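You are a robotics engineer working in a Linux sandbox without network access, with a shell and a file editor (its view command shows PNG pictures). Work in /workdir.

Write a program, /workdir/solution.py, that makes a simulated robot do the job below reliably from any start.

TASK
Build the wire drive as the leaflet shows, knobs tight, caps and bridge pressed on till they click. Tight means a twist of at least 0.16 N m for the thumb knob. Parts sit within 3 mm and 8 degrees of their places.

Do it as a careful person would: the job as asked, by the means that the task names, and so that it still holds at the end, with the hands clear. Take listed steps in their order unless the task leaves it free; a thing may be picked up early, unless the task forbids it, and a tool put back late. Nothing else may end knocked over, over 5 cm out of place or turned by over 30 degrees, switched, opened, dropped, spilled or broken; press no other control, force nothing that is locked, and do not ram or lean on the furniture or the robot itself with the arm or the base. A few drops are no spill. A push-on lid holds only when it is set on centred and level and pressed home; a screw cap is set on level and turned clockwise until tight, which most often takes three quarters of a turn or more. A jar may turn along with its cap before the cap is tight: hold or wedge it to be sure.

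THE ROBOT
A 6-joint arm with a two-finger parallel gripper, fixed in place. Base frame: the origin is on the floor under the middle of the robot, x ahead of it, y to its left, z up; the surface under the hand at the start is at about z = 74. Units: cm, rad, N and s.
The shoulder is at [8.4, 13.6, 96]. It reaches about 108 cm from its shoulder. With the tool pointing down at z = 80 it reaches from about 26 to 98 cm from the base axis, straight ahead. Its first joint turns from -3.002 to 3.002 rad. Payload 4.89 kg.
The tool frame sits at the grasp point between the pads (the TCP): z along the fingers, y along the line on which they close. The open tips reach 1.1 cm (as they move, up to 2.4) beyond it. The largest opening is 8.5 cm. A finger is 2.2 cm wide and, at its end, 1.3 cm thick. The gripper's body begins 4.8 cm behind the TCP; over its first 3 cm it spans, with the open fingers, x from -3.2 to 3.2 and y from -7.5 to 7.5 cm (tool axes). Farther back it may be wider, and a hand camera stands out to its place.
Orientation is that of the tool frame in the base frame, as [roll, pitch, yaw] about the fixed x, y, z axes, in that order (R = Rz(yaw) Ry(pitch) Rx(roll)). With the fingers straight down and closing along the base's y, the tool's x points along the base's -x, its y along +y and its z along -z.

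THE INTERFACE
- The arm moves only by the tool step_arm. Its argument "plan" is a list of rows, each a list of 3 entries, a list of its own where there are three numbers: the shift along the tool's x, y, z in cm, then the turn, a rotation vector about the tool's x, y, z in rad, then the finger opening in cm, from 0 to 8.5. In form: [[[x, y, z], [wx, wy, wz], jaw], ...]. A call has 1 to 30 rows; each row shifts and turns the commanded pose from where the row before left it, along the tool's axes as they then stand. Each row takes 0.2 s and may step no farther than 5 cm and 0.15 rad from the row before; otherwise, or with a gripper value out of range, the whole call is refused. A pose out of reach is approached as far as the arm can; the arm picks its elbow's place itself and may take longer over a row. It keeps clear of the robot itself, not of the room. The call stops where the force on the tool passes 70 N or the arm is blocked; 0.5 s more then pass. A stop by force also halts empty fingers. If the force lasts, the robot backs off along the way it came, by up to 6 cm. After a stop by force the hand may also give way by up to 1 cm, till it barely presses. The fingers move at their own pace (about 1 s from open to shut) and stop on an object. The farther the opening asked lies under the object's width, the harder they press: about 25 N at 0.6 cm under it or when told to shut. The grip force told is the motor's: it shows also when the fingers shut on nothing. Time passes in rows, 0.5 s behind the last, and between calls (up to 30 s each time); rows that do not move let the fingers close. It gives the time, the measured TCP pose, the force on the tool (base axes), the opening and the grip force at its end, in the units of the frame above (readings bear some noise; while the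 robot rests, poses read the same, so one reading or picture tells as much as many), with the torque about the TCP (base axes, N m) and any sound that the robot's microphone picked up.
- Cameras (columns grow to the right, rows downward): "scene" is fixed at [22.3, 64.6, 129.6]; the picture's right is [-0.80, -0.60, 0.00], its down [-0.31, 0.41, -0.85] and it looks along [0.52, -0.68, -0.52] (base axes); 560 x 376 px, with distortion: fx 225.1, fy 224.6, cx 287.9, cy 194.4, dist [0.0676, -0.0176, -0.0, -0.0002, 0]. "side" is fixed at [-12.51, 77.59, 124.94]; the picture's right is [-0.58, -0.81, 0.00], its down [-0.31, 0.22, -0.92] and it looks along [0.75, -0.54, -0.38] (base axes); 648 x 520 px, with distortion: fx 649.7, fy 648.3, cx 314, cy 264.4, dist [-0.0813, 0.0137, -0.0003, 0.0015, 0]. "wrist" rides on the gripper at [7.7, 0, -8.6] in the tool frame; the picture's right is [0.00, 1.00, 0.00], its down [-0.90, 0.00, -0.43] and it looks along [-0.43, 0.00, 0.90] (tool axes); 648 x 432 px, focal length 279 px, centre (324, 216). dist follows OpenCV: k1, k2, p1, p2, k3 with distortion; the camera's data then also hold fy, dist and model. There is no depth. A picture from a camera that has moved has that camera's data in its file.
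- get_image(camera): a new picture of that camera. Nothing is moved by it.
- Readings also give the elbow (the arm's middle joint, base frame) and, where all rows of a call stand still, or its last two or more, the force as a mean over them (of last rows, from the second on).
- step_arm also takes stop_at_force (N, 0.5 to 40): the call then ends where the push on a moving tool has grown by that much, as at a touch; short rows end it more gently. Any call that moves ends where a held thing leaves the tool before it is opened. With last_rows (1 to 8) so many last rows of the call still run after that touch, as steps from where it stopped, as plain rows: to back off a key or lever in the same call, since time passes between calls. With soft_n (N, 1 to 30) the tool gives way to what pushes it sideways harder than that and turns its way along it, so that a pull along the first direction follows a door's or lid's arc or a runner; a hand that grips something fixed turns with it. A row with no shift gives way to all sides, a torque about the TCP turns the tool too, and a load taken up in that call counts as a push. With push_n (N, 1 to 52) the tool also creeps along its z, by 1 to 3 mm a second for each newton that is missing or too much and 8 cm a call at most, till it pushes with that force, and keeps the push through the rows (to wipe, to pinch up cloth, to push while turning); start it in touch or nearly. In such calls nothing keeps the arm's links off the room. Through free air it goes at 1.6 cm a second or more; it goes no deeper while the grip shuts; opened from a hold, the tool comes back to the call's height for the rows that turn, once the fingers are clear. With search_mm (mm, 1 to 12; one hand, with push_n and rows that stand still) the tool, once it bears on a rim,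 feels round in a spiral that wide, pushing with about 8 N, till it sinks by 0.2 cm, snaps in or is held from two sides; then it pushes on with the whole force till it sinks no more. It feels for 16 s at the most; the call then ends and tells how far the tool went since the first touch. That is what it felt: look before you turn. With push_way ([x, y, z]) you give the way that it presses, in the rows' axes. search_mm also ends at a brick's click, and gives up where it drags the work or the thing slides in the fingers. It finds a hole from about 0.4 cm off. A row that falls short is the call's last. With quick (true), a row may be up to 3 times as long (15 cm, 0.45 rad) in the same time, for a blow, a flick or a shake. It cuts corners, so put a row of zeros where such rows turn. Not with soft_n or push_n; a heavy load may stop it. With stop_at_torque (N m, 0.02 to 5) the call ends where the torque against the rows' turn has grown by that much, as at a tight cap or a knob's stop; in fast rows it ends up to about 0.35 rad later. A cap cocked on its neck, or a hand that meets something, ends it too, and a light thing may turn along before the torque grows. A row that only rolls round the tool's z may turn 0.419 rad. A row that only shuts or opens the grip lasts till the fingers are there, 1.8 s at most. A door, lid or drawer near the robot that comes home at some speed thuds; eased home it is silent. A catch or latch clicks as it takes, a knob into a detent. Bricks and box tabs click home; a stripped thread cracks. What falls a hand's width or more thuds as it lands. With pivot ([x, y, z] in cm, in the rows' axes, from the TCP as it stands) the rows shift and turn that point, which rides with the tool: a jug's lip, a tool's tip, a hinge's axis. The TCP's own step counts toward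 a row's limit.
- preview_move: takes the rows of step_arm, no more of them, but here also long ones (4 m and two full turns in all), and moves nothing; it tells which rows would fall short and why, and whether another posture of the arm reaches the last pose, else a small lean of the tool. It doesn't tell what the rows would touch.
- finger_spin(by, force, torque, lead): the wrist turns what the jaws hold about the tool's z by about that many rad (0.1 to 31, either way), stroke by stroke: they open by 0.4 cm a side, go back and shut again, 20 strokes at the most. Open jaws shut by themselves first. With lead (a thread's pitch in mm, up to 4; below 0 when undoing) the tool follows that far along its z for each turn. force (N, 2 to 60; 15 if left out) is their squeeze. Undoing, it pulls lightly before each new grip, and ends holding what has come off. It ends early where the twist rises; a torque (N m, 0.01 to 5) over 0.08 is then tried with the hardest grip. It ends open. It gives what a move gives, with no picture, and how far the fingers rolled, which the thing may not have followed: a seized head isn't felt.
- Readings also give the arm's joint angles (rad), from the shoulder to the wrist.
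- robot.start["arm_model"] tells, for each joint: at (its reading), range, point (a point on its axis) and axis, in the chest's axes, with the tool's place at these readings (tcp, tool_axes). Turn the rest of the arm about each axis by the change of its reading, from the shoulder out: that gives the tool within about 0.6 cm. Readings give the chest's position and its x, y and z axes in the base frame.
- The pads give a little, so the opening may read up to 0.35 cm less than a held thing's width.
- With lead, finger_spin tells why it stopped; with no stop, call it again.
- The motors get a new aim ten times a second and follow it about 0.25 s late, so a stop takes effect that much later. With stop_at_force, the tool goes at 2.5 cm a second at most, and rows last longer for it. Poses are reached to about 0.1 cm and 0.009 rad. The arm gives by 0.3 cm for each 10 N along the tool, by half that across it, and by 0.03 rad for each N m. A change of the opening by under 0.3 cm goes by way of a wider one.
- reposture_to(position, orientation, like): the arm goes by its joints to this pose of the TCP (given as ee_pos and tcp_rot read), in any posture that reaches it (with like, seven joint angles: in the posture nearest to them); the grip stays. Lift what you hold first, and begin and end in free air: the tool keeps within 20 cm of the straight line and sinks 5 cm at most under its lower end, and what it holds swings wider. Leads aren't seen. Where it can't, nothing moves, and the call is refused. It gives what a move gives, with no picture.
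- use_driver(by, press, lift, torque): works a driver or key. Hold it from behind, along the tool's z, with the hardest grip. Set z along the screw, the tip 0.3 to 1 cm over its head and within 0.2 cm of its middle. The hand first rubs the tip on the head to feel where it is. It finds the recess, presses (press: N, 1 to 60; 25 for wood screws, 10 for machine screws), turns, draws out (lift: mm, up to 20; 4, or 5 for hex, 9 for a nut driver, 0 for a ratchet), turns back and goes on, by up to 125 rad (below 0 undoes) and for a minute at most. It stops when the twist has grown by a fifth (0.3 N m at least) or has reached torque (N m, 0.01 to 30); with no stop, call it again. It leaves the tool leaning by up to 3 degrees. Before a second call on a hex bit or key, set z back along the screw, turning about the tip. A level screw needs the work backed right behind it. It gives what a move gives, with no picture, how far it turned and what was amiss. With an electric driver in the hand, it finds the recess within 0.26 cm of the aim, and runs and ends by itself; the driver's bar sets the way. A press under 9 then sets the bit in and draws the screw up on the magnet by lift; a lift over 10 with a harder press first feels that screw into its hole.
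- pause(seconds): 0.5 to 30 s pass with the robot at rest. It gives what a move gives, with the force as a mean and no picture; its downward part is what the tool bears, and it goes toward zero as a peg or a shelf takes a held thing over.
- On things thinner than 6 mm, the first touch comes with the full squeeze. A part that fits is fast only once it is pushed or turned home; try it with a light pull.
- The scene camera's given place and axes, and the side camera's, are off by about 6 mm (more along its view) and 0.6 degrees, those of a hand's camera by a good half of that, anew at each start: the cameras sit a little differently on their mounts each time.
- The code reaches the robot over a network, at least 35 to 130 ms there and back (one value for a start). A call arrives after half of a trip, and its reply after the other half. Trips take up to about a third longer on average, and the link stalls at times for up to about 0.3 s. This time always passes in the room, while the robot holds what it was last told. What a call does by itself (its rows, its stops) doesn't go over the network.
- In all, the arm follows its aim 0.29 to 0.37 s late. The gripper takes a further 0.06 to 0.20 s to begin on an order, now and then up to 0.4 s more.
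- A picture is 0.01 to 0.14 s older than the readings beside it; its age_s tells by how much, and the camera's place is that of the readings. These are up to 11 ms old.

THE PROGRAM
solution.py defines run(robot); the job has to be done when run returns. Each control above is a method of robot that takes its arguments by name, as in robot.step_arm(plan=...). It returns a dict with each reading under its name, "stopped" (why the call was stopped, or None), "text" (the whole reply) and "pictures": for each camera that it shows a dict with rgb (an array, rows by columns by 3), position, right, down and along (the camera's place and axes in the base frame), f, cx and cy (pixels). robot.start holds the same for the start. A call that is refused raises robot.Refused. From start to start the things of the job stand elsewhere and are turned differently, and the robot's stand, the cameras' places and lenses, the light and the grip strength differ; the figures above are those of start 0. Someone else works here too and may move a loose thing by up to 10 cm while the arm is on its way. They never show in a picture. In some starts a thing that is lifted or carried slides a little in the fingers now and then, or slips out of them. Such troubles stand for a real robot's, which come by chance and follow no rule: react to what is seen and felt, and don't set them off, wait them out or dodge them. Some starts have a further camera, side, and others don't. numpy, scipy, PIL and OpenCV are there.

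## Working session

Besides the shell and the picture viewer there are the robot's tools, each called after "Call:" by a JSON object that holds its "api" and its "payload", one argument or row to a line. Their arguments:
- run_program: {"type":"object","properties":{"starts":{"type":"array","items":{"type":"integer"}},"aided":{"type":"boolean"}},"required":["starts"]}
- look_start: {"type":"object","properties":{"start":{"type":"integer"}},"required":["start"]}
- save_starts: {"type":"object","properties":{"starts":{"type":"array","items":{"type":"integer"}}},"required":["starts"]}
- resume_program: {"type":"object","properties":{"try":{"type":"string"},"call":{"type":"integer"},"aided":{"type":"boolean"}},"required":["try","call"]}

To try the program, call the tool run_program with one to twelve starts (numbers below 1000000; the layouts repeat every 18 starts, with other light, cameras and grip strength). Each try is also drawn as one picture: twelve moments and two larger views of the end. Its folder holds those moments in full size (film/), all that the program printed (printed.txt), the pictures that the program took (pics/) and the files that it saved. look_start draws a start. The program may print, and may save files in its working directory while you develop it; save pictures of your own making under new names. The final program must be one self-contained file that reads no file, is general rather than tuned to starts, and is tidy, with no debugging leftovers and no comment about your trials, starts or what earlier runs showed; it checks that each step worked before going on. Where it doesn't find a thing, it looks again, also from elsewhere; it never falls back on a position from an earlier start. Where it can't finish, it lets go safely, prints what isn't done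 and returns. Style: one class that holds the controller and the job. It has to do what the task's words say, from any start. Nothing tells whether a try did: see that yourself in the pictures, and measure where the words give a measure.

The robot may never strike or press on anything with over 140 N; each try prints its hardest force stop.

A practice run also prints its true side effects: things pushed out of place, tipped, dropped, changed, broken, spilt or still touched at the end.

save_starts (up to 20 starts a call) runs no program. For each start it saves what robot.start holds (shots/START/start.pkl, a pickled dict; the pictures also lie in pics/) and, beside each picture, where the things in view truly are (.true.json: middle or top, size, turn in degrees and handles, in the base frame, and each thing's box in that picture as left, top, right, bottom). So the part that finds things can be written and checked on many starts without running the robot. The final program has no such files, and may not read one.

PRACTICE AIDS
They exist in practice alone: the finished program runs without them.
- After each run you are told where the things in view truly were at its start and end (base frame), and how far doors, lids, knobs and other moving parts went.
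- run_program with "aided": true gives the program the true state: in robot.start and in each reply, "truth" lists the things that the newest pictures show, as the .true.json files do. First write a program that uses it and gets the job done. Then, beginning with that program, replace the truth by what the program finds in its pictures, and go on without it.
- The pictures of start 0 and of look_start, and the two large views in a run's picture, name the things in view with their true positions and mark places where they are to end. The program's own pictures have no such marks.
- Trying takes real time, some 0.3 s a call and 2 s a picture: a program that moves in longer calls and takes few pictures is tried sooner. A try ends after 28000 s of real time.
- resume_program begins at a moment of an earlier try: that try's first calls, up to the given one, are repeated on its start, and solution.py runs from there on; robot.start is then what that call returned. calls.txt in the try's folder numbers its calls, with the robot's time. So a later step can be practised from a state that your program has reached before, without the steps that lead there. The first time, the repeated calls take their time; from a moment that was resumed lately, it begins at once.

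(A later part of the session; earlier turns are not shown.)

View /workdir/a.png

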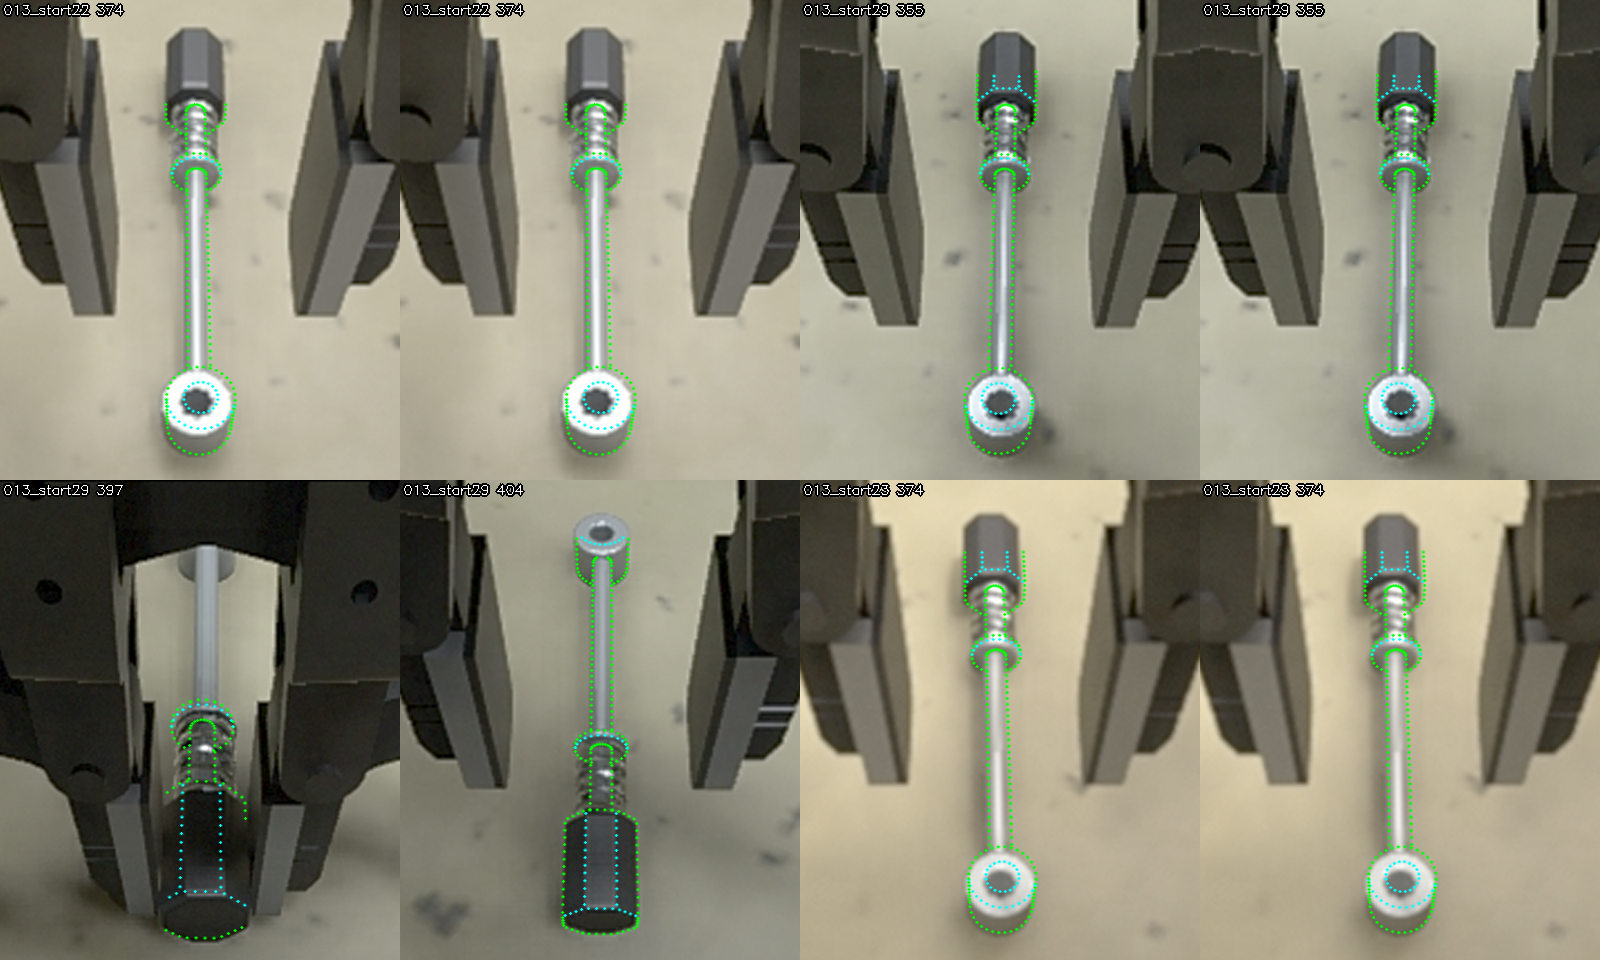

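```bash
cd /workdir/dev; wc -l p*.py tail_log.py; cat p1_geom.py
```

```text
  498 p1_geom.py
  264 p2_find.py
  150 p3_motion.py
  167 p4_look.py
  164 p5_pick.py
  134 p6_mount.py
   77 tail_log.py
 1454 total
"""Builds the four-roll wire drive in the order of its leaflet.

Everything is found with the hand camera by fitting solid models to the edges in its pictures.
Lengths are in cm and poses are 4 x 4 matrices. The housing's frame has its origin in the middle
pocket, x along the wire, y toward the motor and z up. A part's frame has its origin at the foot
of the hole or block by which it is mounted.
"""
import cv2
import numpy as np
from scipy.spatial import ConvexHull, KDTree
from scipy.spatial.transform import Rotation

PI = np.pi


class Record:
    """Named fields."""

    def __init__(self, **fields):
        vars(self).update(fields)


# ---------------------------------------------------------------- poses

def pose(place=(0, 0, 0), turn=(0, 0, 0)):
    """The pose at a place, turned by a rotation vector or by a yaw."""
    out = np.eye(4)
    out[:3, :3] = Rotation.from_rotvec((0, 0, turn) if np.isscalar(turn) else turn).as_matrix()
    out[:3, 3] = place
    return out


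def inverse(frame):
    out = np.eye(4)
    out[:3, :3] = frame[:3, :3].T
    out[:3, 3] = -frame[:3, :3].T @ frame[:3, 3]
    return out


def apply(frame, points):
    return np.asarray(points, float) @ frame[:3, :3].T + frame[:3, 3]


def shifted(frame, by):
    out = frame.copy()
    out[:3, 3] += by
    return out


def raised(frame, by):
    return shifted(frame, (0, 0, by))


def backed(hand, by):
    return hand @ pose((0, 0, -by))


def rotvec(frame):
    return Rotation.from_matrix(frame[:3, :3]).as_rotvec()


def yaw_of(frame):
    return np.arctan2(frame[1, 0], frame[0, 0])


def wrap(angle, period=2 * PI):
    return (angle + period / 2) % period - period / 2


def unit(vectors):
    return vectors / np.maximum(np.linalg.norm(vectors, axis=-1, keepdims=True), 1e-9)


DOWN = pose(turn=(0, PI, 0))


def hand_pose(place, yaw, lean=(0, 0)):
    """The tool pointing down, turned by yaw and then leaned about the base's x and y."""
    return pose(place, (lean[0], lean[1], 0)) @ pose(turn=float(yaw)) @ DOWN


def yaw_and_lean(hand):
    across = np.cross((0, 0, -1), hand[:3, 2])
    lean = unit(across) * np.arctan2(np.linalg.norm(across), -hand[2, 2])
    return yaw_of(pose(turn=-lean) @ hand @ DOWN), lean[:2]


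# ---------------------------------------------------------------- solid models

def block(xs, ys, zs):
    return np.array([(x, y, z) for x in xs for y in ys for z in zs], float)


def ring(radius, z, at=(0, 0), sides=32, phase=0.0):
    angles = phase + np.arange(sides) * 2 * PI / sides
    return np.c_[at[0] + radius * np.cos(angles), at[1] + radius * np.sin(angles), np.full(sides, z)]


def post(profile, at=(0, 0), sides=32, phase=0.0):
    """An upright turned solid; profile lists (z, radius)."""
    return np.vstack([ring(radius, z, at, sides, phase) for z, radius in profile])


def rod(profile, height, sides=24, phase=0.0):
    """A turned solid along x; profile lists (x, radius)."""
    return post(profile, (0, height), sides, phase)[:, [2, 0, 1]]


def edge_samples(start, end, spacing):
    count = max(1, round(np.linalg.norm(end - start) / spacing))
    return start + np.outer((np.arange(count) + 0.5) / count, end - start)


def model(solids, holes=(), spacing=0.2):
    """Convex solids and the rims of holes in their tops and bottoms, with points along all of their edges."""
    rows, planes = [], []
    for index, corners in enumerate(solids):
        hull = ConvexHull(corners)
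        planes.append(np.unique(hull.equations.round(6), axis=0))
        normals = hull.equations[:, :3]
        for face, neighbours in enumerate(hull.neighbors):
            for opposite, other in enumerate(neighbours):
                bend = normals[face] @ normals[other]
                if other > face and bend < 0.9999:
                    start, end = corners[np.delete(hull.simplices[face], opposite)]
                    rows += [(*point, *unit(end - start), *normals[face], *normals[other], bend < 0.8, index)
                             for point in edge_samples(start, end, spacing)]
    for index, rim in enumerate(holes, len(solids)):
        out = (0, 0, 1 if rim[0, 2] > 0.1 else -1)
        for start, end in zip(rim, np.roll(rim, 1, axis=0)):
            rows += [(*point, *unit(end - start), *out, *out, True, index)
                     for point in edge_samples(start, end, spacing)]
    rows = np.array(rows, float)
    return Record(solids=solids, holes=holes, planes=planes, corners=np.vstack(solids), points=rows[:, :3],
                  tangents=rows[:, 3:6], normals=rows[:, 6:12].reshape(-1, 2, 3), crease=rows[:, 12] > 0,
                  owner=rows[:, 13].astype(int), bias=np.zeros(len(rows)))


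def resting_poses(corners, middle, turned):
    """The poses in which a part can lie on a level bench with its middle over the origin, upright first."""
    faces = ConvexHull(corners).equations
    heights = -(faces[:, :3] @ middle + faces[:, 3])
    feet = middle + heights[:, None] * faces[:, :3]
    stable = ((feet @ faces[:, :3].T + faces[:, 3]).max(1) < 1e-6) & (heights < 2.3)
    downs, poses = [np.array([0.0, 0, -1])], []
    for down in faces[stable][np.argsort(heights[stable]), :3]:
        down = np.array([np.hypot(*down[:2]), 0, down[2]]) if turned else down
        if all(down @ other < 0.9 for other in downs):
            downs.append(down)
    for down in downs:
        turn = pose(turn=Rotation.align_vectors([(0, 0, -1)], [down])[0].as_rotvec())
        poses.append(shifted(turn, (*-apply(turn, middle)[:2], -apply(turn, corners)[:, 2].min())))
    return poses


def pinch(point, width, axis=None):
    """Where a part can be held: across an axis, or from all round its z."""
    axes = ring(1, 0, sides=24) if axis is None else np.outer((1, -1), np.eye(3)["xyz".index(axis)])
    return [Record(point=np.array(point, float), width=width, axis=across, flat=axis is not None) for across in axes]


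def kind_of_part(name, colour, symmetry, solids, holes, pinches):
    """A part's model. symmetry tells in how many equal steps it may be turned about its z."""
    kind = model(solids, holes)
    kind.name, kind.colour, kind.symmetry, kind.pinches = name, colour, symmetry, pinches
    kind.middle = np.average([corners.mean(0) for corners in solids], 0,
                             [ConvexHull(corners).volume for corners in solids])
    kind.radius = np.linalg.norm(kind.corners - kind.middle, axis=1).max()
    kind.rests = resting_poses(kind.corners, kind.middle, symmetry > 2)
    return kind


def bore(radius, heights, at=(0, 0), sides=20, phase=0.0):
    return [ring(radius, z, at, sides, phase) for z in heights]


def guide(name, colour, symmetry, half, tubes):
    return kind_of_part(name, colour, symmetry,
                        [block((-half, half), (-0.6, 0.6), (0, 2.6))] + [rod(tube, 1.6) for tube in tubes], [],
                        pinch((0, 0, 1.6), 1.2, "y") + pinch((0, 0, 1.3), 2.6, "z")
                        + pinch((0, 0, 2.5), 2 * half, "x") + pinch((0, 0, 0.5), 2 * half, "x"))


def roll(name, symmetry, radius, holes):
    return kind_of_part(name, "grey", symmetry, [post([(0, radius), (1.2, radius)], sides=48)], holes,
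                        pinch((0, 0, 0.6), 2 * radius))


def red_arm(name, side):
    def prong(inner, outer):
        return np.vstack([block((inner, outer), (0.05, 1.03), (2.23, 3.0)),
                          block((outer, (inner + outer) / 2), (0.05, 1.03), (3.38,))])

    solids = [block((-1.09, 8.49), (-1.69, 1.09), (0, 0.96)),
              post([(0.96, 0.47), (3.03, 0.47), (3.18, 0.32)], (3.2, -0.72), 20),
              block((6.36, 8.24), (0.05, 1.03), (0.96, 2.23)), prong(6.93, 6.36), prong(7.67, 8.24)]
    return kind_of_part(name, "red", 1, [corners * (side, 1, 1) for corners in solids], bore(0.44, (0.96, 0)),
                        pinch((side * 3.2, -0.72, 2.1), 0.98) + pinch((side * 4.2, -0.3, 0.5), 2.8, "y")
                        + pinch((side * 7.3, 0.54, 2.1), 1.9, "x") + pinch((side * 1.4, -0.3, 0.5), 1.0, "z"))


ROUND = 36
END_TUBES = [(1.2, 0.4), (4.8, 0.4), (5.4, 0.15)], [(-2.2, 0.4), (-1.2, 0.4)], [(-2.8, 0.6), (-2.2, 0.4)]
INLET = guide("inlet guide", "blue", 1, 1.2, END_TUBES)
OUTLET = guide("outlet guide", "yellow", 1, 1.2, END_TUBES)
MIDDLE = guide("middle guide", "grey", 2, 0.8,
               [[(side * 0.8, 0.4), (side * 2.6, 0.4), (side * 3.2, 0.15)] for side in (-1, 1)])
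DRIVE_ROLL = roll("drive roll", 6, 1.97, bore(0.83, (1.2, 0), sides=6, phase=PI / 6))
PRESSURE_ROLL = roll("pressure roll", ROUND, 1.98, bore(0.52, (1.2, 0)))
KNOB = kind_of_part("thumb knob", "grey", ROUND, [post([(0, 1.05), (1.0, 1.05)]), post([(1.0, 1.23), (2.04, 1.23)])],
                    bore(0.4, (0,)), pinch((0, 0, 1.5), 2.48))
LEFT_ARM = red_arm("left red arm", -1)
RIGHT_ARM = red_arm("right red arm", 1)
BRIDGE = kind_of_part("green bridge", "green", 2, [block((-2.09, 2.09), (-0.79, 0.79), (0, 1.66))],
                      bore(0.44, (0,), (-1.3, 0)) + bore(0.44, (0,), (1.3, 0)),
                      pinch((0, 0, 0.85), 4.2, "x") + pinch((0, 0, 0.85), 1.6, "y") + pinch((0, 0, 0.85), 1.7, "z"))
CAP = kind_of_part("yellow cap", "yellow", ROUND, [post([(0, 0.94), (1.15, 0.94), (1.29, 0.8)])], bore(0.52, (0,)),
                   pinch((0, 0, 0.65), 1.88))
TENSIONER = kind_of_part(
    "tensioner", "grey", 1,
    [post([(0, 0.8), (1.6, 0.8)]), rod([(0.75, 0.28), (7.35, 0.28)], 0.85), rod([(7.35, 0.7), (7.5, 0.7)], 0.85),
     rod([(7.5, 0.28), (9.8, 0.28)], 0.85), rod([(9.8, 0.96), (12.35, 0.96)], 0.85, 8, PI / 8)], bore(0.4, (1.6, 0)),
    pinch((0, 0, 0.8), 1.62) + pinch((0, 0, 0.8), 1.6, "z") + pinch((11, 0, 0.85), 1.8, "y")
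    + pinch((11, 0, 0.85), 1.8, "z"))
KINDS = [INLET, MIDDLE, OUTLET, DRIVE_ROLL, KNOB, LEFT_ARM, RIGHT_ARM, BRIDGE, PRESSURE_ROLL, CAP, TENSIONER]
FLAT_SIDED = [INLET, MIDDLE, OUTLET, BRIDGE]
SNAPPING = [BRIDGE, CAP]


def pocket(x, half):
    outer = half + 0.25
    return [block((x - outer, x + outer), (side * 0.68, side * 0.91), (0, 0.42)) for side in (-1, 1)] + \
           [block((x + side * half, x + side * outer), (-0.68, 0.68), (0, 0.42)) for side in (-1, 1)]


def housing():
    solids = [block((-13.43, 13.43), (-5.53, 5.88), (-2.55, -0.14))] + pocket(0, 0.86)
    for side in (-1, 1):
        shaft, pivot, anchor = (side * 4.5, -2.11), (side * 1.3, 2.73), (side * 8.6, -3.27)
        solids += pocket(side * 11.22, 1.28) + [
            post([(0, 1.18), (0.98, 1.18)], shaft),
            post([(0.98, 0.79), (1.95, 0.79), (2.15, 0.6)], shaft, 6, PI / 6),
            post([(2.15, 0.29), (2.88, 0.29), (3.0, 0.19)], shaft, 16),
            post([(0, 0.39), (2.85, 0.39), (3.0, 0.25)], pivot, 20),
            post([(0, 0.74), (1.7, 0.74)], anchor, 24),
            post([(1.7, 0.34), (3.45, 0.34), (3.6, 0.21)], anchor, 20),
            block((side * 6.0, side * 7.2), (3.92, 4.52), (0, 0.48)),
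            block((side * 7.4, side * 8.2), (0.43, 0.91), (0, 0.33))]
    return model(solids, spacing=0.25)


HOUSING = housing()
HOUSING_HEIGHT = 3.0
HOUSING_FOOT = model([block((-15.5, 15.5), (-4.6, 4.8), (-3, -2.55)),
                      post([(5.0, 1.4), (12.0, 1.4)], (3.0, -1.5), 16)[:, [0, 2, 1]]], spacing=0.3)
LEAFLET_SLOPE = pose(turn=(PI / 3, 0, 0))
LEAFLET = model([apply(LEAFLET_SLOPE, block((-21, 21), (0, 30), (-0.1, 0)))], spacing=0.8)
LEAFLET_STAND = model([np.vstack([LEAFLET.corners, block((-21, 21), (22,), (0,))])], spacing=0.8)
LEAFLET_STAND.points = np.vstack([LEAFLET_STAND.points,
                                  apply(LEAFLET_SLOPE, block(np.arange(-20, 21), np.arange(1, 30), (0,)))])


def seats():
    """Where the parts go, in the leaflet's order.

    entry is how high a part stands when it meets its pin or pocket, and depth how high when the hand has done
    lowering it. It is held at a point with the finger tips at that point's height, closing at a turn from its y.
    """
    def seat(kind, place, yaw, entry, point, turn, depth=0.0):
        width = min(kind.pinches, key=lambda pinch: np.hypot(*(pinch.point - point)[:2])).width
        tool = np.add(point, (0, 0, finger_reach(width)))
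        return Record(kind=kind, place=pose(place, float(yaw)), entry=entry, depth=depth, width=width, frame=None,
                      grips=[hand_pose(tool, turn + flip) for flip in (0, PI)])

    sides = (-1, 1)
    return [seat(INLET, (-11.22, 0, 0), 0, 0.42, (0, 0, 1.0), 0),
            seat(MIDDLE, (0, 0, 0), 0, 0.42, (0, 0, 1.0), 0),
            seat(OUTLET, (11.22, 0, 0), PI, 0.42, (0, 0, 1.0), 0),
            *(seat(DRIVE_ROLL, (side * 4.5, -2.11, 1.0), 0, 2.0, (0, 0, 0.35), 0) for side in sides),
            *(seat(KNOB, (side * 4.5, -2.11, 2.2), 0, 0.8, (0, 0, 0.5), PI / 2, 0.6) for side in sides),
            *(seat(kind, (side * 1.3, 2.73, 0), 0, 3.0, (side * 3.2, -0.72, 1.35), PI / 2)
              for side, kind in zip(sides, (LEFT_ARM, RIGHT_ARM))),
            seat(BRIDGE, (0, 2.73, 1.8), 0, 1.2, (0, 0, 0.4), PI / 2),
            *(seat(PRESSURE_ROLL, (side * 4.5, 2.01, 1.0), 0, 2.2, (0, 0, 0.35), -side * 0.75, 1.1) for side in sides),
            *(seat(CAP, (side * 4.5, 2.01, 2.25), 0, 0.95, (0, 0, 0.4), -side * 0.7) for side in sides),
            *(seat(TENSIONER, (side * 8.6, -3.27, 1.7), PI / 2, 1.9, (0, 0, 0.4), 0) for side in sides)]


# ---------------------------------------------------------------- pictures

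CAMERA = np.array([[0, -0.9027, -0.4303, 7.69], [1, 0, 0, 0], [0, -0.4303, 0.9027, -8.56], [0, 0, 0, 1]])


def finger_reach(opening):
    """How far the finger tips stand beyond the TCP."""
    return np.interp(opening, (0, 1.5, 3, 4.5, 6.5, 8.5), (2.42, 2.45, 2.37, 2.2, 1.77, 1.1))


def finger_boxes(opening, margin=0.0):
    """The fingers' pads and knuckles as (x, y, z) ranges in the tool frame."""
    half, tip = opening / 2, finger_reach(opening)
    return [((-x - margin, x + margin), sorted((side * (half + inner), side * (half + outer + margin))),
             (tip - back, tip - front + margin))
            for side in (-1, 1)
            for x, inner, outer, front, back in ((1.1, -margin, 0.75, 0, 3.8), (0.8, 0, 1.3, 0.2, 3.8),
                                                 (2.0, -0.3, 1.6, 3.7, 7.5), (1.4, 0, 3.0, 4.3, 7.5))]


def hand_boxes(opening):
    """The whole gripper with its camera."""
    half = 5.6 + 0.22 * opening
    return finger_boxes(opening) + [((-3.2, 3.2), (-half, half), (-8, -4.8)), ((-4.5, 4.5), (-7.5, 7.5), (-20, -7.8)),
                                    ((0, 10.5), (-3, 3), (-13, -7))]


def lowest(hand, opening):
    """The height of the gripper's lowest corner."""
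    return apply(hand, np.vstack([block(*box) for box in hand_boxes(opening)]))[:, 2].min()


def gap_to(boxes, points):
    """The least distance from points to boxes; below zero inside."""
    boxes = np.array(boxes)
    beyond = np.maximum(boxes[:, :, 0] - points[:, None], points[:, None] - boxes[:, :, 1])
    return (np.linalg.norm(beyond.clip(0), axis=2) + beyond.max(2).clip(None, 0)).min(initial=9)


def project(view, points):
    local = apply(inverse(view.camera), points)
    return view.centre + view.focal * local[..., :2] / np.maximum(local[..., 2:], 1e-3)


def on_level(view, pixel, z):
    """The point at a height that a pixel shows."""
    ray = view.camera[:3, :3] @ np.r_[(pixel - view.centre) / view.focal, 1]
    return view.camera[:3, 3] + ray * (z - view.camera[2, 3]) / min(ray[2], -0.01)


def outline(view, solids, frame, mask, value):
    """Paints the silhouettes of solids into a mask of the picture."""
    for corners in solids:
        pixels = np.clip(project(view, apply(frame, corners)), -2000, 2000).astype(np.float32)
        cv2.fillConvexPoly(mask, (cv2.convexHull(pixels) * 16).astype(np.int32), value, shift=4)
    return mask


def sample(image, pixels, order=cv2.INTER_LINEAR):
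    pixels = pixels.astype(np.float32)
    return cv2.remap(image, pixels[..., 0], pixels[..., 1], order)


def hidden(points, eye, planes, skin=0.03):
    """Which points lie behind or inside one of the convex solids."""
    out = np.zeros(len(points), bool)
    for faces in planes:
        at_point = points @ faces[:, :3].T + faces[:, 3] + skin
        rate = faces[:, :3] @ eye + faces[:, 3] + skin - at_point
        cross = -at_point / np.where(np.abs(rate) < 1e-9, 1e-9, rate)
        out |= np.where(rate < 0, cross, 0).max(1).clip(0) < np.where(rate >= 0, cross, 1).min(1).clip(None, 1)
    return out


def edges_in(view, shape, frame, others, span):
    """The model's edge points that a picture shows, with the edge strength across each of them."""
    eye = apply(inverse(frame), view.camera[:3, 3])
    facing = np.einsum("nkd,nd->nk", shape.normals, eye - shape.points) > 0
    rim = facing[:, 0] != facing[:, 1]
    ids = np.flatnonzero(rim | (shape.crease & facing.any(1)))
    world = apply(frame, shape.points[ids])
    pixels = project(view, world)
    seen = sample(view.free, pixels[None], cv2.INTER_NEAREST)[0] > 0
    seen[seen] = ~hidden(shape.points[ids[seen]], eye, shape.planes)
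    for other, where in others:
        around = project(view, apply(where, other.corners))
        if seen.any() and (around.min(0) < pixels.max(0)).all() and (around.max(0) > pixels.min(0)).all():
            back = inverse(where)
            seen[seen] = ~hidden(apply(back, world[seen]), apply(back, view.camera[:3, 3]), other.planes, -0.03)
    along = project(view, world + 0.01 * shape.tangents[ids] @ frame[:3, :3].T) - pixels
    seen &= np.linalg.norm(along, axis=1) * np.linalg.norm(world - view.camera[:3, 3], axis=1) > 0.003 * view.focal
    if seen.sum() < 4:
        return None
    ids, world, pixels, along = ids[seen], world[seen], pixels[seen], unit(along[seen])
    across = along[:, ::-1] * (-1, 1)
    steps = np.arange(-2 * span - 2, 2 * span + 3) / 2
    line = pixels[:, None] + (shape.bias[ids, None] + steps)[..., None] * across[:, None]
    colours = sum(sample(view.image, line + side * along[:, None], cv2.INTER_CUBIC) for side in (-1, 0, 1)) / 3
    change = np.linalg.norm(colours[:, 3:-1] - colours[:, 1:-3], axis=2)
    level = cv2.blur(colours.max(2), (9, 1))[:, 2:-2]
    slope = np.stack([((project(view, world + 0.01 * axis) - pixels) * across).sum(1) / 0.01 for axis in np.eye(3)], 1)
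    return Record(view=view, ids=ids, world=world, pixels=pixels, across=across, slope=slope, rim=rim[ids],
                  change=change, strength=change / (change + 0.1 * level + 4), span=span)


def nearest_edges(edges, width):
    """The offset in pixels from each model point to its likeliest picture edge, and that edge's strength."""
    change = edges.change
    offsets = np.arange(1, change.shape[1] - 1) / 2 - edges.span
    peak = (change[:, 1:-1] >= change[:, :-2]) & (change[:, 1:-1] > change[:, 2:])
    merit = peak * edges.strength[:, 1:-1] ** 2 * np.exp(-0.5 * (offsets / width) ** 2)
    rows, best = np.arange(len(change)), merit.argmax(1)
    before, top, after = (change[rows, best + k] for k in range(3))
    fine = np.clip((before - after) / np.minimum(2 * (before + after - 2 * top), -1e-6), -0.5, 0.5)
    return offsets[best] + fine / 2, edges.strength[rows, best + 1] * peak[rows, best]


def edge_weights(offset, strength, width):
    return strength ** 2 / (1 + (offset / width) ** 2) ** 2


def leverage(edges, frame):
    """Pixels that each edge point moves for shifts along and turns about a frame's axes."""
    return np.c_[edges.slope @ frame[:3, :3], np.cross(edges.world - frame[:3, 3], edges.slope) @ frame[:3, :3]]


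def gather(views, shape, frame, others, span):
    return [edges for edges in (edges_in(view, shape, frame, others, span) for view in views) if edges]


def upright_at(frame, shape):
    return pose(apply(frame, (shape.corners.min(0) + shape.corners.max(0)) / 2))


def nudged(frame, about, step):
    return about @ pose(step[:3], step[3:]) @ inverse(about) @ frame


def sweep(views, shape, frame, ranges, others=(), about=None, count=11):
    """The pose, within ranges of the six freedoms, at which the model lies on the strongest edges."""
    about = upright_at(frame, shape) if about is None else about
    steps = np.stack(np.meshgrid(*[np.linspace(-size, size, count) if size else [0.0] for size in ranges]), -1)
    steps = steps.reshape(-1, 6)
    merit = np.zeros(len(steps))
    for edges in gather(views, shape, frame, others, 24):
        some = slice(None, None, 1 + len(edges.ids) // 300)
        moves = steps @ leverage(edges, about)[some].T
        blur = max(1.0, 2 * np.abs(moves).max(0).mean() / count)
        strength = cv2.GaussianBlur(edges.strength[some], (0, 1), blur) * np.where(edges.rim[some], 1, 0.5)[:, None]
        columns = np.clip(np.rint(2 * (moves + edges.span)).astype(int), 0, strength.shape[1] - 1)
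        merit += strength[np.arange(len(strength)), columns].sum(1)
    return nudged(frame, about, steps[merit.argmax()]) if merit.any() else frame


def refine(views, shape, frame, spread, others=(), about=None, expected=None, widths=(2.0, 1.2, 0.8, 0.6)):
    """Draws the model onto the nearest edges. spread tells how far each freedom may stray from the expected pose."""
    about = upright_at(frame, shape) if about is None else about
    expected = frame if expected is None else expected
    free = np.flatnonzero(spread)
    stiffness = np.diag(1 / np.array(spread, float)[free] ** 2)
    for width in widths:
        astray = inverse(about) @ frame @ inverse(expected) @ about
        normal, pull = stiffness.copy(), -stiffness @ np.r_[astray[:3, 3], rotvec(astray)][free]
        for edges in gather(views, shape, frame, others, 6):
            offset, strength = nearest_edges(edges, 1.5 * width)
            lever = leverage(edges, about)[:, free]
            weighted = lever.T * edge_weights(offset, strength, width)
            normal += weighted @ lever
            pull += weighted @ offset
        step = np.zeros(6)
        step[free] = np.linalg.solve(normal, pull)
        frame = nudged(frame, about, step)
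    return frame


def agreement(views, shape, frame, others=(), owner=None):
    """How well the model's outline and holes lie on picture edges, from 0 to 1."""
    marks = []
    for edges in gather(views, shape, frame, others, 4):
        offset, strength = nearest_edges(edges, 1.5)
        owners = shape.owner[edges.ids]
        counted = edges.rim | (owners >= len(shape.solids)) if owner is None else owners == owner
        marks += list((np.minimum(1, strength / 0.55) ** 2 * np.exp(-0.5 * (offset / 0.9) ** 2))[counted])
    return np.mean(marks) if len(marks) >= 8 else 0.0


def traced(view, shape, frame):
    """A copy of a model that keeps only the edges which a picture shows, and expects them just as it shows them."""
    edges = edges_in(view, shape, frame, (), 4)
    if edges is None:
        return shape
    offset, strength = nearest_edges(edges, 2.0)
    clear = (strength > 0.3) & (np.abs(offset) < 2.8)
    kept = {name: getattr(shape, name)[edges.ids[clear]] for name in ("points", "tangents", "normals", "crease", "owner")}
    return Record(**{**vars(shape), **kept, "bias": offset[clear]})


def make_view(picture, mount, opening):
    """A hand camera picture with the tool's pose and a mask of what the gripper leaves free."""
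    told = np.eye(4)
    told[:3, :3] = Rotation.from_matrix(np.array([picture[k] for k in ("right", "down", "along")]).T).as_matrix()
    told[:3, 3] = picture["position"]
    view = Record(picture=picture, image=picture["rgb"].astype(np.float32), told=told, camera=told @ mount,
                  hand=told @ inverse(CAMERA), opening=opening, focal=picture["f"],
                  centre=np.array([picture["cx"], picture["cy"]]) - 0.5)
    view.free = np.zeros(view.image.shape[:2], np.uint8)
    view.free[4:335, 4:-4] = 1
    margin = 0.06 if np.any(mount != np.eye(4)) else 0.6
    outline(view, [block(*box) for box in finger_boxes(opening, margin)], view.hand, view.free, 0)
    return view
```

```bash
cd /workdir/dev; cat p2_find.py
```

```text
# ---------------------------------------------------------------- finding things

def ramp(values, low, high):
    return np.clip((values - low) / (high - low), 0, 1)


def tones(image):
    """Brightness, redness and blueness on a log scale."""
    red, green, blue = np.log(cv2.GaussianBlur(image, (0, 0), 0.7) + 8).transpose(2, 0, 1)
    return np.dstack([(red + 2 * green + blue) / 4, red - green, blue - green])


def bench_tone(views):
    pixels = np.vstack([tones(view.image)[view.free > 0][::17] for view in views])
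    return np.median(pixels[pixels[:, 2] < np.median(pixels[:, 2])], axis=0)


def contrast(view, bench):
    """The picture's tones less those of the bare bench round about, and where it is light enough for the bench."""
    tone = tones(view.image)
    bare = (np.abs(tone - bench) < (0.9, 0.08, 0.13)).all(2) & (view.free > 0)
    small = cv2.resize(np.dstack([tone, np.ones(bare.shape)]).astype(np.float32) * bare[..., None], None,
                       fx=0.25, fy=0.25, interpolation=cv2.INTER_AREA)
    small = cv2.GaussianBlur(small, (0, 0), 4) + 0.05 * cv2.GaussianBlur(small, (0, 0), 15)
    ground = (small[..., :3] + 1e-3 * bench) / (small[..., 3:] + 1e-3)
    ground = cv2.resize(ground.astype(np.float32), bare.shape[::-1])
    return tone - ground, tone[..., 0] > bench[0] - 1


def colours(view, bench):
    """For each colour of part, how surely each pixel shows it."""
    tone, lit = contrast(view, bench)
    light, redness, blueness = tone.transpose(2, 0, 1)
    red = ramp(redness, 0.22, 0.45)
    blue = ramp(blueness, 0.3, 0.5) * ramp(-redness, 0.1, 0.2)
    green = ramp(-redness, 0.16, 0.32) * ramp(-blueness, -0.2, 0)
    yellow = ramp(-blueness, 0.12, 0.26) * (1 - red) * (1 - green)
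    grey = np.maximum(ramp(blueness + 0.15 * ramp(light, 0.1, 1), 0.04, 0.12), ramp(np.abs(light + 0.2), 0.55, 0.95))
    grey *= 1 - np.max([red, blue, green, yellow], axis=0)
    some = np.minimum(1, red + blue + green + yellow + grey)
    return {"red": red, "blue": blue, "green": green, "yellow": yellow, "grey": grey, "any": some,
            "pale": grey * ramp(light, -0.7, -0.3), "bare": (1 - some) * lit}


def frame_points(width, ys):
    """Points round a rectangle."""
    corners = np.array([(-width, ys[0], 0), (width, ys[0], 0), (width, ys[1], 0), (-width, ys[1], 0)], float)
    return np.vstack([edge_samples(a, b, 4) for a, b in zip(corners, np.roll(corners, -1, axis=0))])


def scan(views, colour, inner, outer, xs, ys, z, yaws):
    """The pose of a grid that puts the inner points on a colour and the outer points off it, and how well."""
    places = np.stack(np.meshgrid(xs, ys, [z]), -1).reshape(-1, 1, 3)
    points = np.vstack([inner, outer])
    best = (-1.0, None)
    for yaw in yaws:
        world = places + apply(pose(turn=float(yaw)), points)
        total, count = 0, 0.2
        for view in views:
            pixels = project(view, world)
            seen = sample(view.free, pixels, cv2.INTER_NEAREST)
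            total, count = total + seen * (2 * sample(view.colours[colour], pixels) - 1), count + seen
        votes = total / count
        merit = (votes[:, :len(inner)].mean(1) - votes[:, len(inner):].mean(1)) / 2
        if merit.max() > best[0]:
            best = (merit.max(), pose(places[merit.argmax(), 0], float(yaw)))
    return best


def find_housing(views, bench):
    """The housing's pose to within about half a centimetre, or None."""
    inner, outer = frame_points(12.2, (-4.2, 4.6)), frame_points(17.5, (-8.5, 8.5))
    merit, frame = scan(views, "grey", inner, outer, np.arange(40, 96, 1.5), np.arange(-36, 64, 1.5),
                        bench + HOUSING_HEIGHT - 1, np.arange(-PI, 0, 0.1))
    if merit < 0.5:
        return None
    fits = []
    for turn in (0.0, PI):
        fit = sweep(views, HOUSING, raised(frame, 1) @ pose(turn=turn), (1.8, 1.8, 0, 0, 0, 0.12), count=15)
        fits.append(sweep(views, HOUSING, fit, (0.5, 0.5, 0, 0, 0, 0.03)))

    def motor(fit):
        pixels = [project(view, apply(fit, [(3, y, -1) for y in range(7, 12)]))[None] for view in views]
        return sum((sample(view.colours["grey"] * view.free, at)).sum() for view, at in zip(views, pixels))

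    return max(fits, key=motor)


def find_leaflet(views, bench):
    """The pose of the middle of the leaflet's lower edge, with y pointing away from the reader, or None."""
    inner, outer = frame_points(19.5, (1.2, 14)), frame_points(23, (-2, 40))
    inner, outer = apply(LEAFLET_SLOPE, inner), apply(LEAFLET_SLOPE, outer[outer[:, 1] < 20])
    merit, frame = scan(views, "pale", inner, outer, np.arange(56, 122, 1.5), np.arange(-45, 75, 1.5), bench,
                        np.arange(-PI / 2 - 0.6, -PI / 2 + 0.61, 0.08))
    if merit < 0.35:
        return None
    frame = sweep(views, LEAFLET, frame, (2, 2, 0, 0, 0, 0.08), count=15)
    return refine(views, LEAFLET, frame, (1, 1, 0, 0, 0, 0.1))


def calibrate(views, housing, mount):
    """Fits the housing's pose and the camera's place on its mount to pictures from many sides."""
    for view in views:
        alone = sweep([view], HOUSING, housing, (1.2, 1.2, 0.9, 0, 0, 0), count=15)
        alone = refine([view], HOUSING, alone, (1, 1, 1, 0.02, 0.02, 0.02), widths=(3, 2, 2, 1.2, 0.8))
        view.marks = project(view, apply(alone, HOUSING.points))
    stiffness = np.diag(1 / np.array([1, 1, 1, 0.1] + [0.4] * 3 + [0.01] * 3) ** 2)
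    for width in (30, 6, 3, 1.5, 1, 0.8, 0.6, 0.6):
        normal, pull = stiffness.copy(), -stiffness @ np.r_[np.zeros(4), mount[:3, 3], rotvec(mount)]
        for edges in gather(views, HOUSING, housing, (), 6):
            offset, strength = nearest_edges(edges, 1.5 * width)
            if width > 2:
                offset, strength = ((edges.view.marks[edges.ids] - edges.pixels) * edges.across).sum(1), 1
            lever = np.c_[leverage(edges, housing)[:, (0, 1, 2, 5)], -leverage(edges, edges.view.camera)]
            weighted = lever.T * edge_weights(offset, strength, width)
            normal += weighted @ lever
            pull += weighted @ offset
        step = np.linalg.solve(normal, pull)
        housing, mount = housing @ pose(step[:3], step[3]), mount @ pose(step[4:7], step[7:])
        for view in views:
            view.camera = view.told @ mount
    return housing, mount


def silhouette(view, shape, frame, grown=0):
    mask = outline(view, shape.solids, frame, np.zeros_like(view.free), 1)
    return cv2.dilate(mask, np.ones((2 * grown + 1,) * 2, np.uint8))


def rule_out(views, shape, frame):
    """Takes a known thing out of the search."""
    for view in views:
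        if apply(inverse(view.camera) @ frame, shape.corners)[:, 2].max() > 3:
            view.open &= 1 - silhouette(view, shape, frame, 5 if shape is LEAFLET_STAND else 2)


def overlap(views, kind, frame):
    """How well a part's silhouette matches a patch of its colour, and what share of it is in sight."""
    hits, size, spill, sight = 0, 0, 0, 0
    for view in views:
        corners = project(view, apply(frame, kind.corners))
        if (np.abs(corners - view.centre) > 2 * view.centre).any():
            continue
        inside, own = silhouette(view, kind, frame), view.colours[kind.colour]
        border = silhouette(view, kind, frame, round(0.7 * view.focal / distance_to(view, frame[:3, 3]))) - inside
        whole = inside.sum() / max(0.01, (np.abs(corners - view.centre) < view.centre).all(1).mean())
        inside, border = inside * view.open > 0, border * view.open > 0
        hits += (0.7 * own[inside] + 0.3 * view.colours["any"][inside]).sum()
        size += inside.sum()
        spill += own[border].sum()
        sight = max(sight, inside.sum() / max(whole, 1))
    return hits / max(size + spill, 1), sight


def distance_to(view, point):
    return np.linalg.norm(point - view.camera[:3, 3])


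def middle_of(part):
    return apply(part.frame, part.kind.middle)


def patches(views, bench):
    """Coloured patches of a part's size that no known thing explains, grey and distant ones last."""
    found = []
    for view in views:
        for colour in {kind.colour for kind in KINDS}:
            mask = ((view.colours[colour] > 0.5) & (view.open > 0)).astype(np.uint8)
            _, labels, stats, middles = cv2.connectedComponentsWithStats(mask)
            for label in 1 + np.flatnonzero(stats[1:, 4] > 25):
                spot = on_level(view, middles[label], bench + 0.8)
                depth, distance = apply(inverse(view.camera), spot)[2], distance_to(view, spot)
                area = stats[label, 4] * (depth / view.focal) ** 2 * depth / distance
                if 0.9 < area < 70 and distance < 70:
                    patch = (labels == label).astype(np.uint8)
                    around = (cv2.dilate(patch, np.ones((int(3 * view.focal / distance),) * 2)) - patch) * view.open > 0
                    if around.any() and view.colours["bare"][around].mean() > 0.55:
                        found.append(Record(colour=colour, spot=np.r_[spot[:2], bench], area=area, view=view,
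                                            pixels=np.nonzero(patch), distance=distance))
    return sorted(found, key=lambda patch: (patch.colour == "grey", patch.distance))


def overhead(view, spot, half, grid):
    """A camera in the same place that looks straight down, with a spot of the bench in its middle."""
    flat = Record(camera=pose(view.camera[:3, 3], (PI, 0, 0)), focal=(view.camera[2, 3] - spot[2]) / grid, centre=0)
    flat.centre = half - project(flat, spot)
    return flat


def guesses(views, kind, rest, spot):
    """The poses near a spot in which a part lying a certain way covers most of its colour, with their merits."""
    grid = 0.2 if kind.radius > 3 else 0.12
    half, reach = int((kind.radius + 2) / grid), int(kind.radius / grid) + 4
    steps = np.arange(-half - reach, half + reach + 1) * grid
    ground = spot + np.stack(np.meshgrid(steps, -steps, [0]), -1)[:, :, 0]
    evidence = [sample((view.colours[kind.colour] + view.colours["any"] - 1) * view.open, project(view, ground))
                for view in views]
    flats = [overhead(view, spot, half, grid) for view in views]
    level = abs(rest[2, 2]) > 0.99
    period = 2 * PI / kind.symmetry if level else 2 * PI
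    found = []
    for yaw in np.arange(0, period, min(0.3, 0.6 / kind.radius) if kind.symmetry <= 2 or not level else 7):
        frame = pose(spot, float(yaw)) @ rest
        merit = sum(cv2.matchTemplate(seen.astype(np.float32), outline(
            flat, kind.solids, frame, np.zeros((2 * half + 1,) * 2, np.float32), 1), cv2.TM_CCORR)
                    for flat, seen in zip(flats, evidence))
        _, best, _, (column, row) = cv2.minMaxLoc(merit)
        found.append((best, yaw, shifted(frame, ((column - reach) * grid, (reach - row) * grid, 0))))
    found.sort(key=lambda guess: -guess[0])
    turned = [guess for guess in found if abs(wrap(guess[1] - found[0][1], period)) > 1.2]
    return [(merit, kind, frame) for merit, _, frame in found[:1] + turned[:1]]


def settle(views, kind, frame, others, play=0.3):
    """Fits a part that lies on the bench to the edges near its supposed pose."""
    turns = kind.symmetry <= 2 or abs(frame[2, 2]) < 0.99
    frame = sweep(views, kind, frame, (play, play, 0, 0, 0, turns * play / kind.radius), others, count=9)
    frame = refine(views, kind, frame, (1, 1, 0, 0, 0, 0.1 * turns), others)
    if kind is DRIVE_ROLL and not turns:
        hole = 1 if frame[2, 2] > 0 else 2
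        frame = max((frame @ pose(turn=turn) for turn in np.linspace(-PI / 6, PI / 6, 10, endpoint=False)),
                    key=lambda turned: agreement(views, kind, turned, others, hole))
        frame = refine(views, kind, frame, (1, 1, 0, 0, 0, 0.1), others)
    return frame


def showing(views, point, count=3):
    """The pictures that show a point from nearest and most steeply."""
    views = [view for view in views if sample(view.free, project(view, point)[None, None], cv2.INTER_NEAREST)[0, 0]]
    return sorted(views, key=lambda view: distance_to(view, point) ** 3 / (view.camera[2, 3] - point[2]) ** 2)[:count]


def identify(views, patch, kinds, others, toppled):
    """The part that best explains a patch, or None."""
    views = showing(views, patch.spot + (0, 0, 0.8)) or [patch.view]
    found = [guess for kind in kinds if kind.colour == patch.colour
             for rest in kind.rests[:None if toppled else 1] for guess in guesses(views, kind, rest, patch.spot)]
    found.sort(key=lambda guess: -guess[0])
    best = None
    for merit, kind, frame in found[:8]:
        if merit > 0 and merit > 0.55 * found[0][0]:
            frame = settle(views, kind, frame, others)
            match, sight = overlap(views, kind, frame)
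            mark = match + agreement(views, kind, frame, others) + 0.05 * (frame[2, 2] > 0.99)
            if match > 0.45 and sight > 0.6 and (best is None or mark > best.mark):
                best = Record(kind=kind, frame=frame, mark=mark, distance=distance_to(views[0], patch.spot))
    return best if best and best.mark > 1.25 else None


def find_parts(views, bench, kinds, others, toppled=False):
    """The parts that the pictures show where they are still open to the search."""
    parts, tried = [], []
    for patch in patches(views, bench):
        if patch.view.open[patch.pixels].mean() < 0.5 or any(
                patch.colour == other.colour and np.linalg.norm(patch.spot - other.spot) < 1 for other in tried):
            continue
        tried.append(patch)
        part = identify(views, patch, kinds, others, toppled)
        if part:
            parts.append(part)
            rule_out(views, part.kind, part.frame)
    return parts
```

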